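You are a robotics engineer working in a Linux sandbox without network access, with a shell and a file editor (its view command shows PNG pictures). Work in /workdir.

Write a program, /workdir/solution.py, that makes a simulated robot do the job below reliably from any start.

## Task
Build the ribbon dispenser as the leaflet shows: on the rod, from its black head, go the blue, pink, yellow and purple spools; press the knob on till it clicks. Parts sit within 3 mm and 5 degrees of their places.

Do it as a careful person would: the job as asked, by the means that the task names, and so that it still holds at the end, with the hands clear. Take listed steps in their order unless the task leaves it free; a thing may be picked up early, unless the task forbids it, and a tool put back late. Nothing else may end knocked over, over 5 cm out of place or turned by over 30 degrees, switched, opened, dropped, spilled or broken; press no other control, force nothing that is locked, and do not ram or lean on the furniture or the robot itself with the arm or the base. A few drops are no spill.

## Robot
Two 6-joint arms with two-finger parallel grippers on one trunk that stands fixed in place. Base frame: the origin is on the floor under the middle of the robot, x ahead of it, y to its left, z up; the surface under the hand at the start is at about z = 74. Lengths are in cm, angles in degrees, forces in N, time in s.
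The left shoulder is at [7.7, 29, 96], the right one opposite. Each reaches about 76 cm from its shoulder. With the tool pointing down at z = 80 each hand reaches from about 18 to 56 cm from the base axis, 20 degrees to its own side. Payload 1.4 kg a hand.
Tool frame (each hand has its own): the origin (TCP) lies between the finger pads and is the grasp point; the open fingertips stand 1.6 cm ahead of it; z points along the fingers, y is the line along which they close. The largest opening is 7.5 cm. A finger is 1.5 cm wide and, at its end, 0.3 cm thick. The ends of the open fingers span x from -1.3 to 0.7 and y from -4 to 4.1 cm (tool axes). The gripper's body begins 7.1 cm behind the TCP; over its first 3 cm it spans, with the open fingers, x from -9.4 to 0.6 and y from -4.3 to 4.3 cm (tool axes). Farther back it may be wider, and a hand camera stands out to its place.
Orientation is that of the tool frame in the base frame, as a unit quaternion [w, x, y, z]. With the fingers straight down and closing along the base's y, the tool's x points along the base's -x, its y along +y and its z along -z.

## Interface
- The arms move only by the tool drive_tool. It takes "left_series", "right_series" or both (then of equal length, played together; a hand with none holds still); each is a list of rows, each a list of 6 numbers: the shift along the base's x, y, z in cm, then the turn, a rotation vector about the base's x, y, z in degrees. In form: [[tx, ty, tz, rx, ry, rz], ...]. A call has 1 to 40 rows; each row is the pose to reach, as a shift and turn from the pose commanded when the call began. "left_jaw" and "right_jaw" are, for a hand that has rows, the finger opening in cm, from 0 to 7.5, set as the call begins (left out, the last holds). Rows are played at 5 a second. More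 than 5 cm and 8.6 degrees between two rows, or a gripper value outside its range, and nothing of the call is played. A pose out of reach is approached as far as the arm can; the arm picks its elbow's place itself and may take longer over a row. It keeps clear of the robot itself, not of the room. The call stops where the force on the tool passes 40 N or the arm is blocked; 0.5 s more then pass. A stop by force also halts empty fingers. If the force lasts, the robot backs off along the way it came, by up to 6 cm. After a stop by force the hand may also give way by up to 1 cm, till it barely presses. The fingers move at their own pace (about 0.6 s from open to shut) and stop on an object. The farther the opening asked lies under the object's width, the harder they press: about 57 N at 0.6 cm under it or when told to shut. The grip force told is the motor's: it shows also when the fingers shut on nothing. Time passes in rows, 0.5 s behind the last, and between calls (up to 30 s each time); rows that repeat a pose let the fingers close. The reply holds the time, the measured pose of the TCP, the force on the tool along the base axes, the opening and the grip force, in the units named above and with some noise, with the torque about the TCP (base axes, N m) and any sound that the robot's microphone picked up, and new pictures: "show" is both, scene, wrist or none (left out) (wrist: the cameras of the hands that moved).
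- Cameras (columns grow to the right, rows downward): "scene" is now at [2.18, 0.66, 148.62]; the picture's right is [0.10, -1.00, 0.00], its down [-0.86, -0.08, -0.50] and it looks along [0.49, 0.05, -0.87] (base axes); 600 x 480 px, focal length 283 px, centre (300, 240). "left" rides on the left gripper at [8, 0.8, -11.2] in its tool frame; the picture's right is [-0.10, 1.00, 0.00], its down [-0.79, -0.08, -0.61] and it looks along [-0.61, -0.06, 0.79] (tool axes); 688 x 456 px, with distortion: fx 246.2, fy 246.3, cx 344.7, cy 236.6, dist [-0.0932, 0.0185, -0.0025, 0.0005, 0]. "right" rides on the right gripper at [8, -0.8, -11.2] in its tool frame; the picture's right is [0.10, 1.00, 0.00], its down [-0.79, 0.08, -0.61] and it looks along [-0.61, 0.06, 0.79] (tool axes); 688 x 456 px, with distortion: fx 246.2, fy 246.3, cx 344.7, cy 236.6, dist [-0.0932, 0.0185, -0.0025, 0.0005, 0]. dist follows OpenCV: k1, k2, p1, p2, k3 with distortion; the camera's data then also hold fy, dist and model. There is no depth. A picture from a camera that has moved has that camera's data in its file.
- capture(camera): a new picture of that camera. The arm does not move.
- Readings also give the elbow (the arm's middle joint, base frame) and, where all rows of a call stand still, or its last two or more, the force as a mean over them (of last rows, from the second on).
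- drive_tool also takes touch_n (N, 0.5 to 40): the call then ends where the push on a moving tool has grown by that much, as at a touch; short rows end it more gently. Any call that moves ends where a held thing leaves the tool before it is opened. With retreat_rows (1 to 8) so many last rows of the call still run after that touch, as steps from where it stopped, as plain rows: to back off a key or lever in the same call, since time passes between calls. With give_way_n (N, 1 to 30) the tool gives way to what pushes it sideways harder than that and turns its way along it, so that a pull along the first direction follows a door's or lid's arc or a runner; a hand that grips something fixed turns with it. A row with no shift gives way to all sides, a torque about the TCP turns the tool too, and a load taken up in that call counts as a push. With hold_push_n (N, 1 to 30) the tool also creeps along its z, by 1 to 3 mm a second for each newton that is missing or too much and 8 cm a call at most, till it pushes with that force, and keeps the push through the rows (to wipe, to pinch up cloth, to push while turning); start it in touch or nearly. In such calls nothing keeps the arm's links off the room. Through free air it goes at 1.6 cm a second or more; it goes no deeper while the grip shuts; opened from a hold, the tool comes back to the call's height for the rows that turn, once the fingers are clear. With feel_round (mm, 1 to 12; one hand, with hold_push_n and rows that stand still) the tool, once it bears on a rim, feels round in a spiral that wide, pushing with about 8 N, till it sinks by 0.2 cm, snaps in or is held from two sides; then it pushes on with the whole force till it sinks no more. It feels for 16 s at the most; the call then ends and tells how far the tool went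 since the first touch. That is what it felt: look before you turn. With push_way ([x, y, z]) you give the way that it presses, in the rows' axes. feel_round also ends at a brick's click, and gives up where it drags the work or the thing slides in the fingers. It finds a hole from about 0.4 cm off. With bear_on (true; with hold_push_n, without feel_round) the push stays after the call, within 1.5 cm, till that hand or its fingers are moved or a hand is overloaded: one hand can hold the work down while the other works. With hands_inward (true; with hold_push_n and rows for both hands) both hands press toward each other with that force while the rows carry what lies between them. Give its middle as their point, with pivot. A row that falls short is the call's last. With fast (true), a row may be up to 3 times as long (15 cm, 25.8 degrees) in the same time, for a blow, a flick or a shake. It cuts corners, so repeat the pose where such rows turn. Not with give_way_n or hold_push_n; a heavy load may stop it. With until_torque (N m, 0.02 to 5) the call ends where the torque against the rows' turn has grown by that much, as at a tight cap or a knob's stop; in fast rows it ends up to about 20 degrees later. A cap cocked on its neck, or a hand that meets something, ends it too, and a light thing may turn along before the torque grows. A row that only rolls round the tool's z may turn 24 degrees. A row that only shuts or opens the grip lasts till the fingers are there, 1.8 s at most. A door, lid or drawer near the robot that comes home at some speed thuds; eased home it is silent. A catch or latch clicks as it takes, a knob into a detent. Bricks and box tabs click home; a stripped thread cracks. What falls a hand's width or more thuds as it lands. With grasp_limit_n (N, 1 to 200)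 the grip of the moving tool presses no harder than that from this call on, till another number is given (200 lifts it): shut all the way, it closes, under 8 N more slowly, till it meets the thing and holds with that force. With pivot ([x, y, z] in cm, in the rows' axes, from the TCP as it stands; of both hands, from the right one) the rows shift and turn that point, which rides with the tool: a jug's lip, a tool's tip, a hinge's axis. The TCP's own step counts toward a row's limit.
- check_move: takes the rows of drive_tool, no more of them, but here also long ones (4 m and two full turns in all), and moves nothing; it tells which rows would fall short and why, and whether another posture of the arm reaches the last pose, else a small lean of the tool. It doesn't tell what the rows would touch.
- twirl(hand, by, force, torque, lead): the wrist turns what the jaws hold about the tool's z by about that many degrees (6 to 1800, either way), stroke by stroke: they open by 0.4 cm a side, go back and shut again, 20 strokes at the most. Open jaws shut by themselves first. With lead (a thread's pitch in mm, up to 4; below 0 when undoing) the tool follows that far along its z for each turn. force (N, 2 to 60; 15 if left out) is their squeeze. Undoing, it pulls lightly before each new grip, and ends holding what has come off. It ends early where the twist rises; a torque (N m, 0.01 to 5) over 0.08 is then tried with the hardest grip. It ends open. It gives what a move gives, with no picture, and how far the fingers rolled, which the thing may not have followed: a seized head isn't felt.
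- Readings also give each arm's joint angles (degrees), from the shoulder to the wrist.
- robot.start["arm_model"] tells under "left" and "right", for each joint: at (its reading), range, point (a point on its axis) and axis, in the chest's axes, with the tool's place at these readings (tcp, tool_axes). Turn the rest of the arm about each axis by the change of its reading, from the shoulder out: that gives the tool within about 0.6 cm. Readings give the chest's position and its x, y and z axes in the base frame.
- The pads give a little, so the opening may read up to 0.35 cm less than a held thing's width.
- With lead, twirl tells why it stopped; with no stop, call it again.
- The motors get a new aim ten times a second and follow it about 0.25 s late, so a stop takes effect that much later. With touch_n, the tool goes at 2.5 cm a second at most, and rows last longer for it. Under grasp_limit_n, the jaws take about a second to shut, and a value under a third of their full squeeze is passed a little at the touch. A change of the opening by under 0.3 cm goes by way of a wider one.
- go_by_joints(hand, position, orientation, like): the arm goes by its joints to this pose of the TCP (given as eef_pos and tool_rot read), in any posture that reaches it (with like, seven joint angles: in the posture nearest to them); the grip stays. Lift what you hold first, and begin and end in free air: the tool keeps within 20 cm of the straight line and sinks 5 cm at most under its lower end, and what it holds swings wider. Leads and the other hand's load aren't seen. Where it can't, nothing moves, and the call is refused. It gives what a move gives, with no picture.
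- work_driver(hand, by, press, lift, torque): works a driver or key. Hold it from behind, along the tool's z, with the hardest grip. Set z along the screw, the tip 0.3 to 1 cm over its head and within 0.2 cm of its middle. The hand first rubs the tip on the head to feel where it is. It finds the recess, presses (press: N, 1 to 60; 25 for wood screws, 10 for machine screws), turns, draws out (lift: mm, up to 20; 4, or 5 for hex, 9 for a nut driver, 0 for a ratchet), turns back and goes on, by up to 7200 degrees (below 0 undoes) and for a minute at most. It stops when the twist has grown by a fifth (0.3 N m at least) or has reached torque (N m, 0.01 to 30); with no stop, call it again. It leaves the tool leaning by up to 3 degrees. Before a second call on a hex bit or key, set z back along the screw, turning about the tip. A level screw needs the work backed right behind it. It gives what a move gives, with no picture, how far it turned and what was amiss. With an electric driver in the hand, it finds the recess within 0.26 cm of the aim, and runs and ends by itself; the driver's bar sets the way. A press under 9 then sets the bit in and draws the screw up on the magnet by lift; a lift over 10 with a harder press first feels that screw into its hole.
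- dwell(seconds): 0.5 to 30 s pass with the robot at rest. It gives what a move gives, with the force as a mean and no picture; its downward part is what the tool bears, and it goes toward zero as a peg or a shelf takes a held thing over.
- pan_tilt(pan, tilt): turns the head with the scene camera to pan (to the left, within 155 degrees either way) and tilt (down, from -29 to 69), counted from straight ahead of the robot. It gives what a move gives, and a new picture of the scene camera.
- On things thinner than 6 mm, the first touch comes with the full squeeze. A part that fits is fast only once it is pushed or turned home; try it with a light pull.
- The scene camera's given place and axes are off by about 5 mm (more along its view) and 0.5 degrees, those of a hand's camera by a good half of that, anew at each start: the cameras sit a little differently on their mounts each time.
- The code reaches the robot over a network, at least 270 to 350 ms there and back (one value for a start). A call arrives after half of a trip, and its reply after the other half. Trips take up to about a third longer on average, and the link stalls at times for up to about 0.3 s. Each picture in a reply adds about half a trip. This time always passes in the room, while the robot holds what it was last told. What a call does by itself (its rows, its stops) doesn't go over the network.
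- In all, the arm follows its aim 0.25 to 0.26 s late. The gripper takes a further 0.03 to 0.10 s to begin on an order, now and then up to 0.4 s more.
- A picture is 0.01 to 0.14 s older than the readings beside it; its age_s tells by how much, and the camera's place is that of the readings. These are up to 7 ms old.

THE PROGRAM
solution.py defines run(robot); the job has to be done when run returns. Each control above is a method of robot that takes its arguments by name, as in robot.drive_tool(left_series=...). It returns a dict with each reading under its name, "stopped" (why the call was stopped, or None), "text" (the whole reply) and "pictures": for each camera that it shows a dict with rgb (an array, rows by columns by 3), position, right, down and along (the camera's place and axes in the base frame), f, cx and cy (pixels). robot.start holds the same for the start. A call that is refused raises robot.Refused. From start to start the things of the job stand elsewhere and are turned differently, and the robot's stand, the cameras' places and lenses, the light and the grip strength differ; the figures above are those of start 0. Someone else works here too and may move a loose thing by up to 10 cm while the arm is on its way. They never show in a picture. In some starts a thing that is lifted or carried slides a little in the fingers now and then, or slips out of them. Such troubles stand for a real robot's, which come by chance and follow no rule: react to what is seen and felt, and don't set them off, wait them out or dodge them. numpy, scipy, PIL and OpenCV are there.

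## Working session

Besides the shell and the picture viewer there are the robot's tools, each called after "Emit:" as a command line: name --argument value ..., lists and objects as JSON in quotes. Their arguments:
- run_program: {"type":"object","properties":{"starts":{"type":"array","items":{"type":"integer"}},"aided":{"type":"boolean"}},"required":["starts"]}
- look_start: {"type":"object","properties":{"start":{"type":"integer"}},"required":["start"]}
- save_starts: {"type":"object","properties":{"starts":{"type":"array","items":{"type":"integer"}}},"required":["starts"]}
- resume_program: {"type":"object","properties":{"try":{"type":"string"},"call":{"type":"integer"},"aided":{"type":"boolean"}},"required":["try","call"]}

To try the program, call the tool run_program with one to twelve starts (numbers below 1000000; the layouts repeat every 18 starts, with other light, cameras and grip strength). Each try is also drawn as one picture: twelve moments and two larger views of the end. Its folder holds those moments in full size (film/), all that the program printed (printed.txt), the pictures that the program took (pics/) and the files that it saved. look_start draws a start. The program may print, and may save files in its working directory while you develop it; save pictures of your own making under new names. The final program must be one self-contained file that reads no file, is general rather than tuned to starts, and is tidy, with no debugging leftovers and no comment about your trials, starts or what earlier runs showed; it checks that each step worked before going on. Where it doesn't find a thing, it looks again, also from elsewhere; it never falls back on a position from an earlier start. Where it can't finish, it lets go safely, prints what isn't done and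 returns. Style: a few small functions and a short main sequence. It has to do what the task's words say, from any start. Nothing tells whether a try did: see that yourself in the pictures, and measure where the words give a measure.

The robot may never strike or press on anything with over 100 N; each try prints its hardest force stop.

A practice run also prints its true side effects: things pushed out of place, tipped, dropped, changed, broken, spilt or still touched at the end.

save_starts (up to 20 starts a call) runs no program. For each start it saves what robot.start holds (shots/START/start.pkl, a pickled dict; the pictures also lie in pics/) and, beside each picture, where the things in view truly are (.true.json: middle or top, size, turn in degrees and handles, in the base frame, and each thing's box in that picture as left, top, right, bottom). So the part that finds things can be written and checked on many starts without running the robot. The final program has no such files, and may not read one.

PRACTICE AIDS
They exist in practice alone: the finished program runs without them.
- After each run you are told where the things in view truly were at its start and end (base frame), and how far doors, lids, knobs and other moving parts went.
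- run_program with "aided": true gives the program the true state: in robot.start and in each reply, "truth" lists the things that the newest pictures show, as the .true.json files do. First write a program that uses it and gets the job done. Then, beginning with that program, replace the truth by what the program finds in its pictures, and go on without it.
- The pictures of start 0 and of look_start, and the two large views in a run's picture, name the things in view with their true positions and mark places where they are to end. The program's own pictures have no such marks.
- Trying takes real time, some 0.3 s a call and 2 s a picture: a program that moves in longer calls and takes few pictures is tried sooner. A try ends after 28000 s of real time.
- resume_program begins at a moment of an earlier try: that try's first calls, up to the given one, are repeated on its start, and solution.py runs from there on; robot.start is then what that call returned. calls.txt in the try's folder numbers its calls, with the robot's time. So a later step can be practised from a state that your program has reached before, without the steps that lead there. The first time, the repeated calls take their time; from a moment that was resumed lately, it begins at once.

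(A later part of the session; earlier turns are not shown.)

View /workdir/v.png

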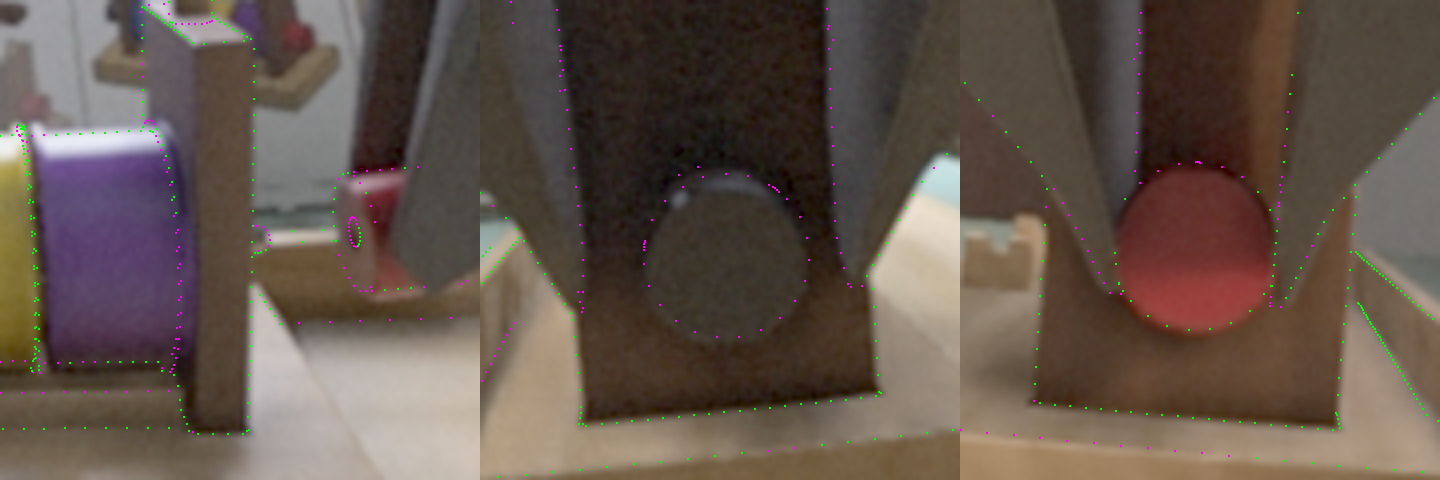

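```bash
cd /workdir && wc -l src/*.py && cat src/a_geometry.py src/b_shapes.py
```

```text
  178 src/a_geometry.py
   83 src/b_shapes.py
  246 src/c_tracker.py
   58 src/d_kinematics.py
  199 src/e_arm.py
  212 src/f_job.py
  282 src/g_find.py
  119 src/h_choose.py
  227 src/i_handle.py
  257 src/j_steps.py
   42 src/k_main.py
 1903 total
"""Builds the ribbon dispenser. Lengths are in cm, angles in degrees, poses are 4 x 4 matrices."""
import collections
import contextlib
import itertools
import re

import cv2
import numpy as np
from numpy.linalg import inv, norm
from scipy.spatial import ConvexHull
from scipy.spatial.distance import cdist
from scipy.spatial.transform import Rotation

X, Y, Z = np.eye(3)


# ---------------------------------------------------------------- poses and solids

def shift(x=0.0, y=0.0, z=0.0):
    pose = np.eye(4)
    pose[:3, 3] = x, y, z
    return pose


def turn(x=0.0, y=0.0, z=0.0):
    pose = np.eye(4)
    pose[:3, :3] = cv2.Rodrigues(np.radians([x, y, z]))[0]
    return pose


def step(six):
    """The pose made of a shift and a rotation vector."""
    return shift(*six[:3]) @ turn(*six[3:])


def pose_of(place, axes):
    pose = shift(*place)
    pose[:3, :3] = Rotation.from_matrix(np.transpose(axes)).as_matrix()
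    return pose


def rotvec(pose):
    return Rotation.from_matrix(pose[:3, :3]).as_rotvec(degrees=True)


def between(a, b):
    """The shift and turn, in the base's axes, that lead from pose a to pose b."""
    return np.r_[b[:3, 3] - a[:3, 3], rotvec(b @ inv(a))]


def moved(pose, six):
    """The pose after a shift and a turn in the base's axes."""
    new = turn(*six[3:]) @ pose
    new[:3, 3] = pose[:3, 3] + six[:3]
    return new


def apply(pose, points):
    return np.asarray(points) @ pose[:3, :3].T + pose[:3, 3]


def unit(v):
    return v / (norm(v, axis=-1, keepdims=True) + 1e-12)


def angle(a, b):
    return np.degrees(np.arccos(np.clip(unit(a) @ unit(b), -1, 1)))


class Hull:
    """A convex solid with flat faces."""

    def __init__(self, corners, paint, spacing=0.3):
        corners = np.array(corners, float)
        hull = ConvexHull(corners)
        self.paint = paint
        self.planes = np.unique(hull.equations.round(6) + 0.0, axis=0)
        on = np.abs(corners @ self.planes[:, :3].T + self.planes[:, 3]) < 1e-4
        rows = []
        for i, j in itertools.combinations(sorted(hull.vertices), 2):
            faces = np.flatnonzero(on[i] & on[j])
            if len(faces) == 2:
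                way = corners[j] - corners[i]
                count = int(norm(way) / spacing + 0.5)
                rows += [[*(corners[i] + way * (k + 0.5) / count), *unit(way), *faces] for k in range(count)]
        rows = np.array(rows)
        self.points, self.ways, self.faces = rows[:, :3], rows[:, 3:6], rows[:, 6:].astype(int)
        self.skin = np.vstack([corners, self.points])

    def distance(self, points):
        return (points @ self.planes[:, :3].T + self.planes[:, 3]).max(1)

    def hit(self, eye, rays):
        """How far along each ray the solid begins, and its normal there."""
        slope = rays @ self.planes[:, :3].T + 1e-12
        far = -(self.planes[:, :3] @ eye + self.planes[:, 3]) / slope
        entries = np.where(slope < 0, far, -np.inf)
        enter, leave = entries.max(1), np.where(slope > 0, far, np.inf).min(1)
        return np.where((enter < leave) & (enter > 0), enter, np.inf), self.planes[entries.argmax(1), :3]

    def edges(self, eye):
        """Points on the edges that face the eye, and the edges' directions."""
        facing = (self.planes[:, :3] @ eye + self.planes[:, 3] > 0)[self.faces].any(1)
        return self.points[facing], self.ways[facing]


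class Drum:
    """A cylinder that runs from low to high along one of its part's axes."""

    def __init__(self, radius, low, high, paint, axis=Z, at=(0, 0, 0)):
        self.radius, self.half, self.paint, self.axis = radius, (high - low) / 2, paint, axis
        self.middle = at + axis * (low + high) / 2
        phases = np.linspace(0, 2 * np.pi, max(20, int(radius * 20)), endpoint=False)[:, None]
        self.spokes = np.cos(phases) * np.roll(axis, 1) + np.sin(phases) * np.roll(axis, 2)
        self.spine = self.middle + np.arange(0.15 - self.half, self.half - 0.1, 0.25)[:, None] * axis
        levels = np.linspace(-self.half, self.half, int(self.half * 2) + 2)
        self.skin = np.vstack([self.middle + axis * level + radius * self.spokes[::2] for level in levels])

    def distance(self, points):
        along = (points - self.middle) @ self.axis
        across = norm(points - self.middle - along[:, None] * self.axis, axis=1)
        return np.maximum(np.abs(along) - self.half, across - self.radius)

    def hit(self, eye, rays):
        level, slope = (eye - self.middle) @ self.axis, rays @ self.axis + 1e-12
        start, flat = eye - self.middle - level * self.axis, rays - slope[:, None] * self.axis
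        a, b = (flat * flat).sum(1) + 1e-12, flat @ start
        root = np.sqrt(np.maximum(b * b - a * (start @ start - self.radius ** 2), 0))
        wall, cap = (-b - root) / a, -level / slope - self.half / np.abs(slope)
        enter = np.maximum(wall, cap)
        leave = np.minimum((root - b) / a, cap + 2 * self.half / np.abs(slope))
        normals = np.where((wall > cap)[:, None], unit(start + flat * wall[:, None]),
                           -np.sign(slope)[:, None] * self.axis)
        return np.where((enter < leave) & (enter > 0), enter, np.inf), normals

    def edges(self, eye):
        level = (eye - self.middle) @ self.axis
        flat = eye - self.middle - level * self.axis
        cos = min(self.radius / (norm(flat) + 1e-9), 1)
        points, ways = [], []
        for side in (1, -1):
            near = (self.spokes @ flat > self.radius) & (self.half > 0.1)
            spokes = self.spokes[near | (side * level > self.half)]
            points.append(self.middle + side * self.half * self.axis + self.radius * spokes)
            ways.append(np.cross(spokes, self.axis))
            if cos < 1:
                flank = cos * unit(flat) + side * np.sqrt(1 - cos * cos) * np.cross(self.axis, unit(flat))
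                points.append(self.spine + self.radius * flank)
                ways.append(np.tile(self.axis, (len(self.spine), 1)))
        return np.vstack(points), np.vstack(ways)


class Ball:
    def __init__(self, radius, middle, paint):
        self.radius, self.middle, self.paint = radius, middle, paint
        self.skin = middle + radius * np.vstack([np.eye(3), -np.eye(3)])

    def distance(self, points):
        return norm(points - self.middle, axis=1) - self.radius

    def hit(self, eye, rays):
        start = eye - self.middle
        a, b = (rays * rays).sum(1), rays @ start
        square = b * b - a * (start @ start - self.radius ** 2)
        enter = (-b - np.sqrt(np.abs(square))) / a
        return np.where((square > 0) & (enter > 0), enter, np.inf), unit(start + rays * enter[:, None])

    def edges(self, eye):
        view = unit(eye - self.middle)
        side, phases = unit(np.cross(view, X + Y / 3)), np.linspace(0, 2 * np.pi, 16, endpoint=False)[:, None]
        spokes = np.cos(phases) * side + np.sin(phases) * np.cross(view, side)
        return self.middle + self.radius * spokes, np.cross(spokes, view)


def box(xs, ys, zs, paint, spacing=0.3):
    """A box; a single number stands for that far to both sides."""
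    spans = [(-s, s) if np.isscalar(s) else s for s in (xs, ys, zs)]
    return Hull(list(itertools.product(*spans)), paint, spacing)
# ---------------------------------------------------------------- the kit and the hands

COLOURS = ("blue", "pink", "yellow", "purple")
PAINT = {"board": (165, 147, 120), "beech": (155, 129, 99), "walnut": (105, 75, 58), "slot": (95, 75, 52),
         "pit": (35, 28, 26), "white": (215, 212, 212), "steel": (150, 150, 150), "black": (42, 42, 44),
         "red": (162, 60, 58), "blue": (85, 110, 172), "pink": (197, 118, 143), "yellow": (195, 170, 76),
         "purple": (120, 84, 150), "table": (117, 145, 138)}
TABLE, BOARD_THICK = 74.0, 0.6
HOLDER_X, HOLDER_YS, ROD_REST = 3.5, (16.5, 22.5), (-5.8, 29.5, 2.0)
BASE_TOP, SLOT_Y, SLOT_FLOOR = 2.2, 6.1, 0.8
UPRIGHT_TOP, PEG_TOP, HOLE_Z = 8.9, 10.4, 4.4
AXIS_Z, CRADLE_Z, SPOOL_WIDE, SPOOL_YS = SLOT_FLOOR + HOLE_Z, 5.12, 2.6, (4.2, 1.4, -1.4, -4.2)
HEAD_Y, HEAD, ROD_STEP, ROD_END, KNOB_Y, HANDLE_Z = 6.7, 1.8, 13.4, 14.5, -7.6, 10.3


def board_shape():
    """The origin is in the middle of the top; the ledge is at the far side."""
    solids = [box(10.5, 34, (-BOARD_THICK, 0), "board", 0.8), box((9.7, 10.5), 34, (0, 2.4), "beech", 0.8)]
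    solids += [box((HOLDER_X - 4, HOLDER_X + 4), (y - 1.55, y + 1.55), (0, 1.35), "beech", 0.5) for y in HOLDER_YS]
    return solids + [box((-7.7, -4.3), (y - 0.5, y + 0.5), (0, 1.7), "unseen") for y in (19, 28)]


def base_shape():
    solids = [box(4.2, 8.5, (0.15, BASE_TOP), "beech", 0.4)]
    for side in (1, -1):
        solids.append(box((side * 1.5, side * 2.3), 5.4, (BASE_TOP, 3.0), "beech", 0.4))
        solids.append(box(2.56, (side * SLOT_Y - 0.55, side * SLOT_Y + 0.55), (BASE_TOP - 0.1, BASE_TOP + 0.005),
                          "slot", 0.25))
    return solids


def upright_shape():
    return [box(2.5, 0.5, (0, UPRIGHT_TOP), "walnut"), Drum(0.4, UPRIGHT_TOP, PEG_TOP - 0.4, "beech"),
            Ball(0.4, Z * (PEG_TOP - 0.4), "beech"), Drum(0.47, -0.505, 0.505, "bore", Y, Z * HOLE_Z)]


def spool_shape(colour):
    return [Drum(2.38, -1.28, 1.28, colour), Drum(2.6, 1.28, 1.3, colour), Drum(2.6, -1.3, -1.28, colour),
            Drum(1.62, -1.305, 1.305, "white"), Drum(0.64, -1.31, 1.31, "pit")]


def rod_shape():
    """The origin is under the head; z runs to the tip."""
    return [Drum(1.19, -HEAD, 0, "black"), Drum(0.4, 0, ROD_STEP, "steel"),
            Drum(0.28, ROD_STEP, ROD_END - 0.28, "steel"), Ball(0.28, Z * (ROD_END - 0.28), "steel")]


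def knob_shape():
    """The hole opens toward -z."""
    return [Drum(1.2, -0.9, 0.9, "red"), Drum(0.3, -0.905, 0, "pit")]


def handle_shape():
    return [box(1.0, 7.4, 0.6, "walnut")] + [Drum(0.48, -0.605, 0.605, "bore", Z, Y * y) for y in (SLOT_Y, -SLOT_Y)]


def finger_shape(side):
    """The origin is on the pad."""
    tip = [(0.6, 0, 1.6), (-0.6, 0, 1.7), (0.6, 0.14, 1.6), (-0.6, 0.14, 1.7)]
    waist = [(0.63, 0, -1.0), (-2.63, 0, -1.0), (0.63, 0.62, -1.0), (-2.63, 0.62, -1.0)]
    knuckle = [(0.7, 0, -4.7), (-5.5, 0, -4.7), (0.7, 2.04, -4.7), (-5.5, 2.04, -4.7)]
    brace = [(-5.7, 0, -3.2), (-5.7, 1.2, -3.2), (-5.7, 0, -6.6), (-5.7, 2.4, -6.6), (-5.7, 2.4, -4.7)]
    heel = [(-9.9, y, z) for y in (0, 0.8) for z in (-4.7, -6.6)]
    pieces = [(tip + waist, "black", 0.3), (waist + knuckle, "black", 0.3), (tip[1::2] + brace, "air", 0.6),
              (brace + heel, "air", 0.8)]
    return ([Hull(np.array(corners) * (1, side, 1), *look) for corners, *look in pieces]
            + [box((-6.4, 0.8), (0, side * 2.4), (-6.6, -4.6), "unseen", 0.8)])


def palm_shape(camera):
    """The gripper's body and motor, and the camera on its stalk."""
    cube = np.array(list(itertools.product((-1, 1), repeat=3)))
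    stalk = np.vstack([apply(camera, -0.8 * Z) + 0.5 * cube, (-2, 0, -13) + 0.5 * cube])
    return [box((-9.4, 0.7), 4.7, (-9.6, -6.6), "unseen", 1.0), Drum(3.0, -20, -9.6, "unseen", Z, -4.4 * X),
            box((-2.4, 0.7), 4.7, (-6.6, -6.0), "unseen", 1.0),
            Hull(apply(camera, 1.3 * (cube - 0.6 * Z)), "air", 1.3), Hull(stalk, "air", 1.0)]


def surroundings_shape():
    """The table, and the room behind and beside the board that is left to other things."""
    behind = [(x, y, z) for x, z in ((12, 0), (20, 28), (40, 0), (40, 28)) for y in (-60, 60)]
    return [box(40, 70, (-5, -BOARD_THICK), "unseen", 20), Hull(behind, "air", 20),
            box(25, (-70, -38), (-1, 4.5), "air", 20)]
```

```bash
cd /workdir && cat src/c_tracker.py src/d_kinematics.py
```

```text
# ---------------------------------------------------------------- seeing

class Frame:
    """A rigid thing whose pose is kept relative to its parent's."""

    def __init__(self, name, parent, local, shape, index):
        self.name, self.parent, self.local, self.shape = name, parent, local, shape
        self.index = np.arange(6 * index, 6 * index + 6)
        self.shown, self.match = 0, 0.0  # how much edge the last picture should show, and the share found
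        self.home, self.twins, self.rests, self.grips, self.odd_grips, self.pinched = None, [], [], [], [], 0.0
        self.right_way_round = 0.0  # how much speaks against its two ends being mixed up
        self.skin = np.vstack([solid.skin for solid in shape] or [np.zeros((0, 3))])

    @property
    def pose(self):
        return self.local if self.parent is None else self.parent.pose @ self.local

    @property
    def place(self):
        return self.pose[:3, 3]

    def rides_on(self, other):
        return self is other or (self.parent is not None and self.parent.rides_on(other))


class Picture:
    def __init__(self, data):
        self.rgb = cv2.GaussianBlur(data["rgb"].astype(np.float32), (0, 0), 0.6)
        self.focal = np.array([data["f"], data.get("fy", data["f"])])
        self.centre = np.array([data["cx"], data["cy"]])
        self.lens = np.array(data.get("dist", np.zeros(5)), float)

    def pixels(self, flat):
        """From the ideal image plane at distance 1 to pixels."""
        k1, k2, p1, p2, k3 = self.lens
        x, y = flat[..., 0], flat[..., 1]
        r = x * x + y * y
        gain = 1 + r * (k1 + r * (k2 + r * k3))
        bent = np.stack([x * gain + 2 * p1 * x * y + p2 * (r + 2 * x * x),
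                         y * gain + 2 * p2 * x * y + p1 * (r + 2 * y * y)], -1)
        return bent * self.focal + self.centre

    def inside(self, flat):
        pixels = self.pixels(np.clip(flat, -3, 3))
        return ((pixels > 4) & (pixels < np.array(self.rgb.shape[1::-1]) - 5)).all(-1)

    def sample(self, flat):
        return cv2.remap(self.rgb, self.pixels(flat).astype(np.float32), None, cv2.INTER_LINEAR,
                         borderMode=cv2.BORDER_REPLICATE)


TINT = np.array([[0.2, 1, 0], [0.2, -1, 1], [0.2, 0, -1]])  # from log RGB to brightness and two hues


def cast(frames, eye, rays):
    """For each ray, how far it gets and the tint that it should meet (nan if unknown)."""
    depth, tint = np.full(len(rays), np.inf), np.full((len(rays), 3), np.nan)
    for frame in frames:
        pose = frame.pose
        own_eye, own_rays = apply(inv(pose), eye), rays @ pose[:3, :3]
        ways = unit(own_rays)
        for solid in (solid for solid in frame.shape if solid.paint != "air"):
            low, high = solid.skin.min(0), solid.skin.max(0)
            middle = (low + high) / 2 - own_eye
            near = np.flatnonzero(middle @ middle - (ways @ middle) ** 2 < (norm(high - low) / 2 + 0.1) ** 2)
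            far, normals = solid.hit(own_eye, own_rays[near])
            first = far < depth[near]
            light = 0.5 * (np.maximum(normals[first] @ pose[2, :3], -0.3) - 1)
            depth[near[first]] = far[first]
            tint[near[first]] = (np.log(PAINT.get(solid.paint, [np.nan] * 3)) + light[:, None]) @ TINT
    return depth, tint


class Edges:
    """The model's edges that a camera should see, each with the likeliest edges near it in the picture."""

    def __init__(self, frames, camera, picture, only=None):
        self.frames, self.camera, self.picture, self.focal = frames, camera, picture, picture.focal[0]
        pose = camera.pose
        self.eye, self.axes = pose[:3, 3], pose[:3, :3]
        rows = np.vstack([np.zeros((0, 8)), *self.outlines(only)])
        seen = (rows[:, :3] - self.eye) @ self.axes
        keep = (seen[:, 2] > 1) & picture.inside(seen[:, :2] / np.maximum(seen[:, 2:], 1))
        rows, seen = rows[keep], seen[keep]
        flat, ways = seen[:, :2] / seen[:, 2:], rows[:, 3:6] @ self.axes
        along = ways[:, :2] - flat * ways[:, 2:]
        across = unit(along)[:, ::-1] * (1, -1)
        rays = np.vstack([np.c_[flat + across * off / self.focal, np.ones(len(flat))] for off in (0, 1.5, -1.5)])
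        depth, tint = cast(frames, self.eye, rays @ self.axes.T)
        depth, tint = depth.reshape(3, -1), tint.reshape(3, -1, 3)
        keep = (depth[0] > seen[:, 2] - 0.06) & (depth.min(0) > seen[:, 2] - 1.0)
        keep &= ~(norm(tint[1] - tint[2], axis=1) < 0.12)
        self.points, self.owner, self.solid = rows[keep, :3], rows[keep, 6].astype(int), rows[keep, 7].astype(int)
        self.ways = rows[keep, 3:6]
        self.flat, self.across, self.depth = flat[keep], across[keep], seen[keep, 2]
        self.weight = np.minimum(norm(along[keep], axis=1) * 0.1 * self.focal / self.depth, 1)
        self.expected = np.nan_to_num(tint[1] - tint[2])[keep]
        self.offsets, self.quality = np.zeros((2, len(self.flat), 1))
        self.lit = np.ones(len(self.flat))  # an edge in deep shadow need not show

    def outlines(self, only):
        """Rows of point, direction and owner; with only, of the frames that it moves against the camera."""
        for number, frame in enumerate(self.frames):
            if only and frame.rides_on(only) == self.camera.rides_on(only):
                continue
            if frame.name == "finger" and (frame.pinched or frame.parent is not self.camera.parent):
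                continue
            pose = frame.pose
            for k, solid in enumerate(frame.shape):
                if solid.paint not in ("unseen", "air"):
                    points, ways = solid.edges(apply(inv(pose), self.eye))
                    yield np.c_[apply(pose, points), ways @ pose[:3, :3].T, np.tile((number, k), (len(points), 1))]

    def measure(self, reach):
        """Finds the offsets in pixels of the best colour steps across each edge, and how well they suit it."""
        if not len(self.flat):
            return self
        picture, expected = self.picture, self.expected
        offsets = np.arange(-reach - 2, reach + 3)
        line = self.flat[:, None] + self.across[:, None] * offsets[:, None] / self.focal
        along = (self.across[:, ::-1] * (1, -1))[:, None] / self.focal
        colours = np.mean([picture.sample(line + along * off) for off in (-1.3, 0, 1.3)], 0)
        rise, level = colours[:, 2:] - colours[:, :-2], colours[:, 2:-2] + 12
        size = norm(rise, axis=2)
        self.lit = np.clip(colours[:, reach:reach + 5].max((1, 2)) / 30 - 1.3, 0, 1)
        before, here, after = size[:, :-2], size[:, 1:-1], size[:, 2:]
        change = (rise[:, 1:-1] / level) @ TINT
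        agree = np.where(norm(expected, axis=1)[:, None] > 0.12, (unit(change) * unit(expected)[:, None]).sum(2), 0.5)
        strength = norm(change, axis=2) / (0.04 + 0.08 * norm(expected, axis=1))[:, None]
        quality = (here >= before) * (here > after) * np.clip(agree * 1.5, 0, 1) * (1 - np.exp(-strength ** 2))
        quality *= 1 - np.exp(-(here / 7) ** 2)
        exact = offsets[2:-2] + 0.5 * (after - before) / np.maximum(2 * here - before - after, 1e-6)
        best = np.argsort(-quality, axis=1)[:, :2 + reach // 5]
        self.offsets, self.quality = np.take_along_axis(exact, best, 1), np.take_along_axis(quality, best, 1)
        return self

    def slopes(self, frame):
        """How many pixels each edge moves for a shift or turn of the frame in its own axes."""
        sign = np.array([f.rides_on(frame) - self.camera.rides_on(frame) for f in self.frames])[self.owner]
        pull = np.c_[self.across, -(self.across * self.flat).sum(1)] @ self.axes.T
        pull *= (sign * self.focal / self.depth)[:, None]
        pose = frame.pose
        return np.c_[pull @ pose[:3, :3], np.radians(np.cross(self.points - pose[:3, 3], pull) @ pose[:3, :3])]

    def nearest(self, moves, width):
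        """The offset that each edge takes as its own once it has moved, and the trust in it."""
        trust = self.quality * np.exp(-0.5 * np.minimum(((self.offsets - moves[:, None]) / width) ** 2, 50))
        rows, best = np.arange(len(moves)), trust.argmax(1)
        return np.clip(self.offsets[rows, best], -99, 99), trust[rows, best]

    def search(self, slopes, root, random, count):
        """The step of one frame that lays most edges on the picture's; root is that of the step's covariance."""
        slopes = slopes @ root
        rows = random.permutation(np.flatnonzero(slopes.any(1)))[:300]
        if len(rows) < 8:
            return np.zeros(6)
        slopes, offsets = slopes[rows], self.offsets[rows].astype(np.float32)
        quality = (self.quality[rows] * self.weight[rows, None]).astype(np.float32)
        tries = random.normal(size=(count, 6)) * np.linspace(0, 1.5, count)[:, None]
        for width in np.geomspace(max(1.0, 0.4 * norm(slopes, axis=1).mean()), 0.9, 7):
            miss = offsets - (tries @ slopes.T).astype(np.float32)[..., None]
            trust = quality * np.exp(-0.5 * np.minimum((miss / np.float32(width)) ** 2, 50))
            score = trust.max(2).sum(1) - 0.5 * (tries ** 2).sum(1)
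            trust /= (0.3 + trust.sum(2, keepdims=True)) * width ** 2 * 4
            stiffness = (slopes.T * trust.sum(2)[:, None]) @ slopes + np.eye(6)
            tries += np.linalg.solve(stiffness, ((trust * miss).sum(2) @ slopes - tries)[..., None])[..., 0]
        return root @ tries[score.argmax()]


class Scene:
    """All frames with the joint uncertainty of their poses: a Kalman filter fed by edges in pictures."""

    def __init__(self):
        self.frames, self.spread, self.random = [], np.zeros((0, 0)), np.random.default_rng(0)

    def add(self, name, parent, local, shape=(), doubt=(0, 0)):
        frame = Frame(name, parent, local, shape, len(self.frames))
        self.frames.append(frame)
        self.spread = np.pad(self.spread, (0, 6))
        self.loosen(frame, doubt)
        return frame

    def loosen(self, frame, doubt, axes=None):
        """Adds doubt (cm and degrees, one value or three of each) along the frame's axes or those of a pose."""
        root = np.diag(np.r_[np.ones(3) * doubt[0], np.ones(3) * doubt[1]])
        if axes is not None:
            own = inv(frame.pose) @ axes
            lever = np.radians(np.cross(own[:3, 3], own[:3, :3].T).T)
            root = np.block([[own[:3, :3], lever], [np.zeros((3, 3)), own[:3, :3]]]) @ root
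        self.spread[np.ix_(frame.index, frame.index)] += root @ root.T

    def put(self, frame, parent, pose, doubt, axes=None):
        """Forgets what was known of the frame's pose and begins anew."""
        frame.parent, frame.local = parent, inv(parent.pose) @ pose
        self.spread[frame.index] = self.spread[:, frame.index] = 0
        self.loosen(frame, doubt, axes)

    def root(self, frame):
        return np.linalg.cholesky(self.spread[np.ix_(frame.index, frame.index)] + 1e-10 * np.eye(6))

    def nudge(self, origins, steps):
        for frame, origin in zip(self.frames, origins):
            frame.local = origin @ step(steps[frame.index])

    def seek(self, frame, camera, picture, tries=1):
        """Shifts the frame alone onto the picture, and tells what share of the edges that it moves is there."""
        origin, root, found = frame.local, self.root(frame), []
        for attempt in range(tries):
            frame.local = origin @ step(root @ self.random.normal(size=6) * np.sqrt(attempt) * 0.5)
            for share in np.array([1, 0.35, 0.12]) * (1 + 0.1 * attempt):
                edges = Edges(self.frames, camera, picture, frame)
                slopes = edges.slopes(frame)
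                reach = int(min(4 + 2.5 * share * norm(slopes @ root, axis=1).max(initial=0), 70))
                change = edges.measure(reach).search(slopes, root * share, self.random, 10 + reach)
                frame.local = frame.local @ step(change)
                if reach < 16:
                    break
            found.append((edges.weight @ edges.nearest(slopes @ change, 1.0)[1] / (edges.weight.sum() + 1), frame.local))
            if found[-1][0] > 0.45 or (attempt == 0 and edges.weight.sum() < 15):
                break
        best = max(found, key=lambda f: f[0])
        match, frame.local = best if best[0] > found[0][0] + 0.1 else found[0]
        return match

    def fit(self, camera, picture, unsure=(), tries=1):
        """Lays the model on the picture: first each unsure frame by a wide search, then all together."""
        origins, steps = [f.local for f in self.frames], np.zeros(len(self.spread))
        for frame in unsure:
            origin = frame.local
            self.seek(frame, camera, picture, tries)
            steps[frame.index] = change = between(np.eye(4), inv(origin) @ frame.local)
            self.spread[np.ix_(frame.index, frame.index)] += 0.2 * np.outer(change, change)
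        for widths in ((2.5, 2.0, 1.5, 1.2, 1.0), (1.2, 1.0, 0.8, 0.7, 0.7)):
            edges, start = Edges(self.frames, camera, picture).measure(5), steps
            slopes = np.hstack([edges.slopes(frame) for frame in self.frames])
            for width in widths:
                offsets, trust = edges.nearest(slopes @ (steps - start), width)
                weighted = slopes.T * trust * edges.weight / (1.5 * width) ** 2
                spread = np.linalg.solve(np.eye(len(steps)) + self.spread @ (weighted @ slopes), self.spread)
                steps = spread @ (weighted @ (offsets + slopes @ start))
            self.nudge(origins, steps)
        self.spread = (spread + spread.T) / 2
        for number, frame in enumerate(self.frames):
            weight = edges.weight * (edges.owner == number)
            frame.shown = weight @ np.maximum(edges.lit, trust)
            frame.match = weight @ trust / (frame.shown + 1e-9)
# ---------------------------------------------------------------- moving

JOINTS = [0, 1, 3, 4, 5, 6]  # the readings that belong to joints that move


def swing(a, b, axis):
    """The turn about the axis that leads from direction a to direction b."""
    return np.degrees(np.arctan2(np.linalg.det([axis, a, b]), a @ b - (a @ axis) * (b @ axis)))


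class Chain:
    """An arm's kinematics: a yaw joint, three pitch joints and two joints that cross in the wrist."""

    def __init__(self, model, chest):
        self.rest, self.range = np.array(model["at"])[JOINTS], np.array(model["range"])[JOINTS]
        self.points = apply(chest, model["point"])[JOINTS]
        self.axes = unit(np.array(model["axis"])[JOINTS] @ chest[:3, :3].T)
        self.tool = chest @ pose_of(model["tcp"], model["tool_axes"])
        self.wrist = self.points[5] + self.axes[5] * (self.axes[5] @ (self.points[4] - self.points[5]))

    def links(self, joints):
        """How each link has moved from its rest."""
        moves = [shift(*point) @ turn(*axis * change) @ shift(*-point)
                 for point, axis, change in zip(self.points, self.axes, joints - self.rest)]
        return list(itertools.accumulate(moves, np.matmul))

    def pose(self, joints):
        return self.links(joints)[-1] @ self.tool

    def slopes(self, joints):
        """The tool's shift and turn for a degree of each joint."""
        links = self.links(joints)
        axes = np.array([link[:3, :3] @ axis for link, axis in zip(links, self.axes)])
        levers = (links[-1] @ self.tool)[:3, 3] - [apply(link, point) for link, point in zip(links, self.points)]
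        return np.vstack([np.radians(np.cross(axes, levers)).T, axes.T])

    def solve(self, pose):
        """The joints for a pose of the tool, and their least distance in degrees from a limit."""
        foot, shoulder, elbow, forearm = self.points[:4]
        up, pitch, _, _, lean, roll = self.axes
        move = pose @ inv(self.tool)
        yaw = swing(self.wrist - foot, apply(move, self.wrist) - foot, up)
        move = shift(*foot) @ turn(*-yaw * up) @ shift(*-foot) @ move
        aim, before = move[:3, :3] @ roll, swing(pitch, roll, lean)
        leaned, pitched = np.sign(before) * angle(pitch, aim) - before, swing(roll, aim, pitch)
        rolled = swing(lean, (turn(*-leaned * lean) @ turn(*-pitched * pitch) @ move)[:3, :3] @ lean, roll)
        span = apply(move, self.wrist) + apply(turn(*pitched * pitch), forearm - self.wrist) - shoulder
        upper, lower = elbow - shoulder, forearm - elbow
        cos = (span @ span - upper @ upper - lower @ lower) / (2 * norm(upper) * norm(lower))
        bent = np.degrees(np.arccos(np.clip(cos, -1, 0.99))) - swing(upper, lower, pitch)
        raised = swing(upper + apply(turn(*bent * pitch), lower), span, pitch)
        joints = (self.rest + [yaw, raised, bent, pitched - raised - bent, leaned, rolled] + 180) % 360 - 180
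        stretch = norm(upper) + norm(lower) - norm(span) - 0.2
        return joints, min((joints - self.range[:, 0]).min() - 1, (self.range[:, 1] - joints).min() - 1, 3 * stretch)

    def nearest(self, pose):
        """Joints within their limits that come close to the pose."""
        return np.clip(self.solve(pose)[0], self.range[:, 0] + 1, self.range[:, 1] - 1)
```

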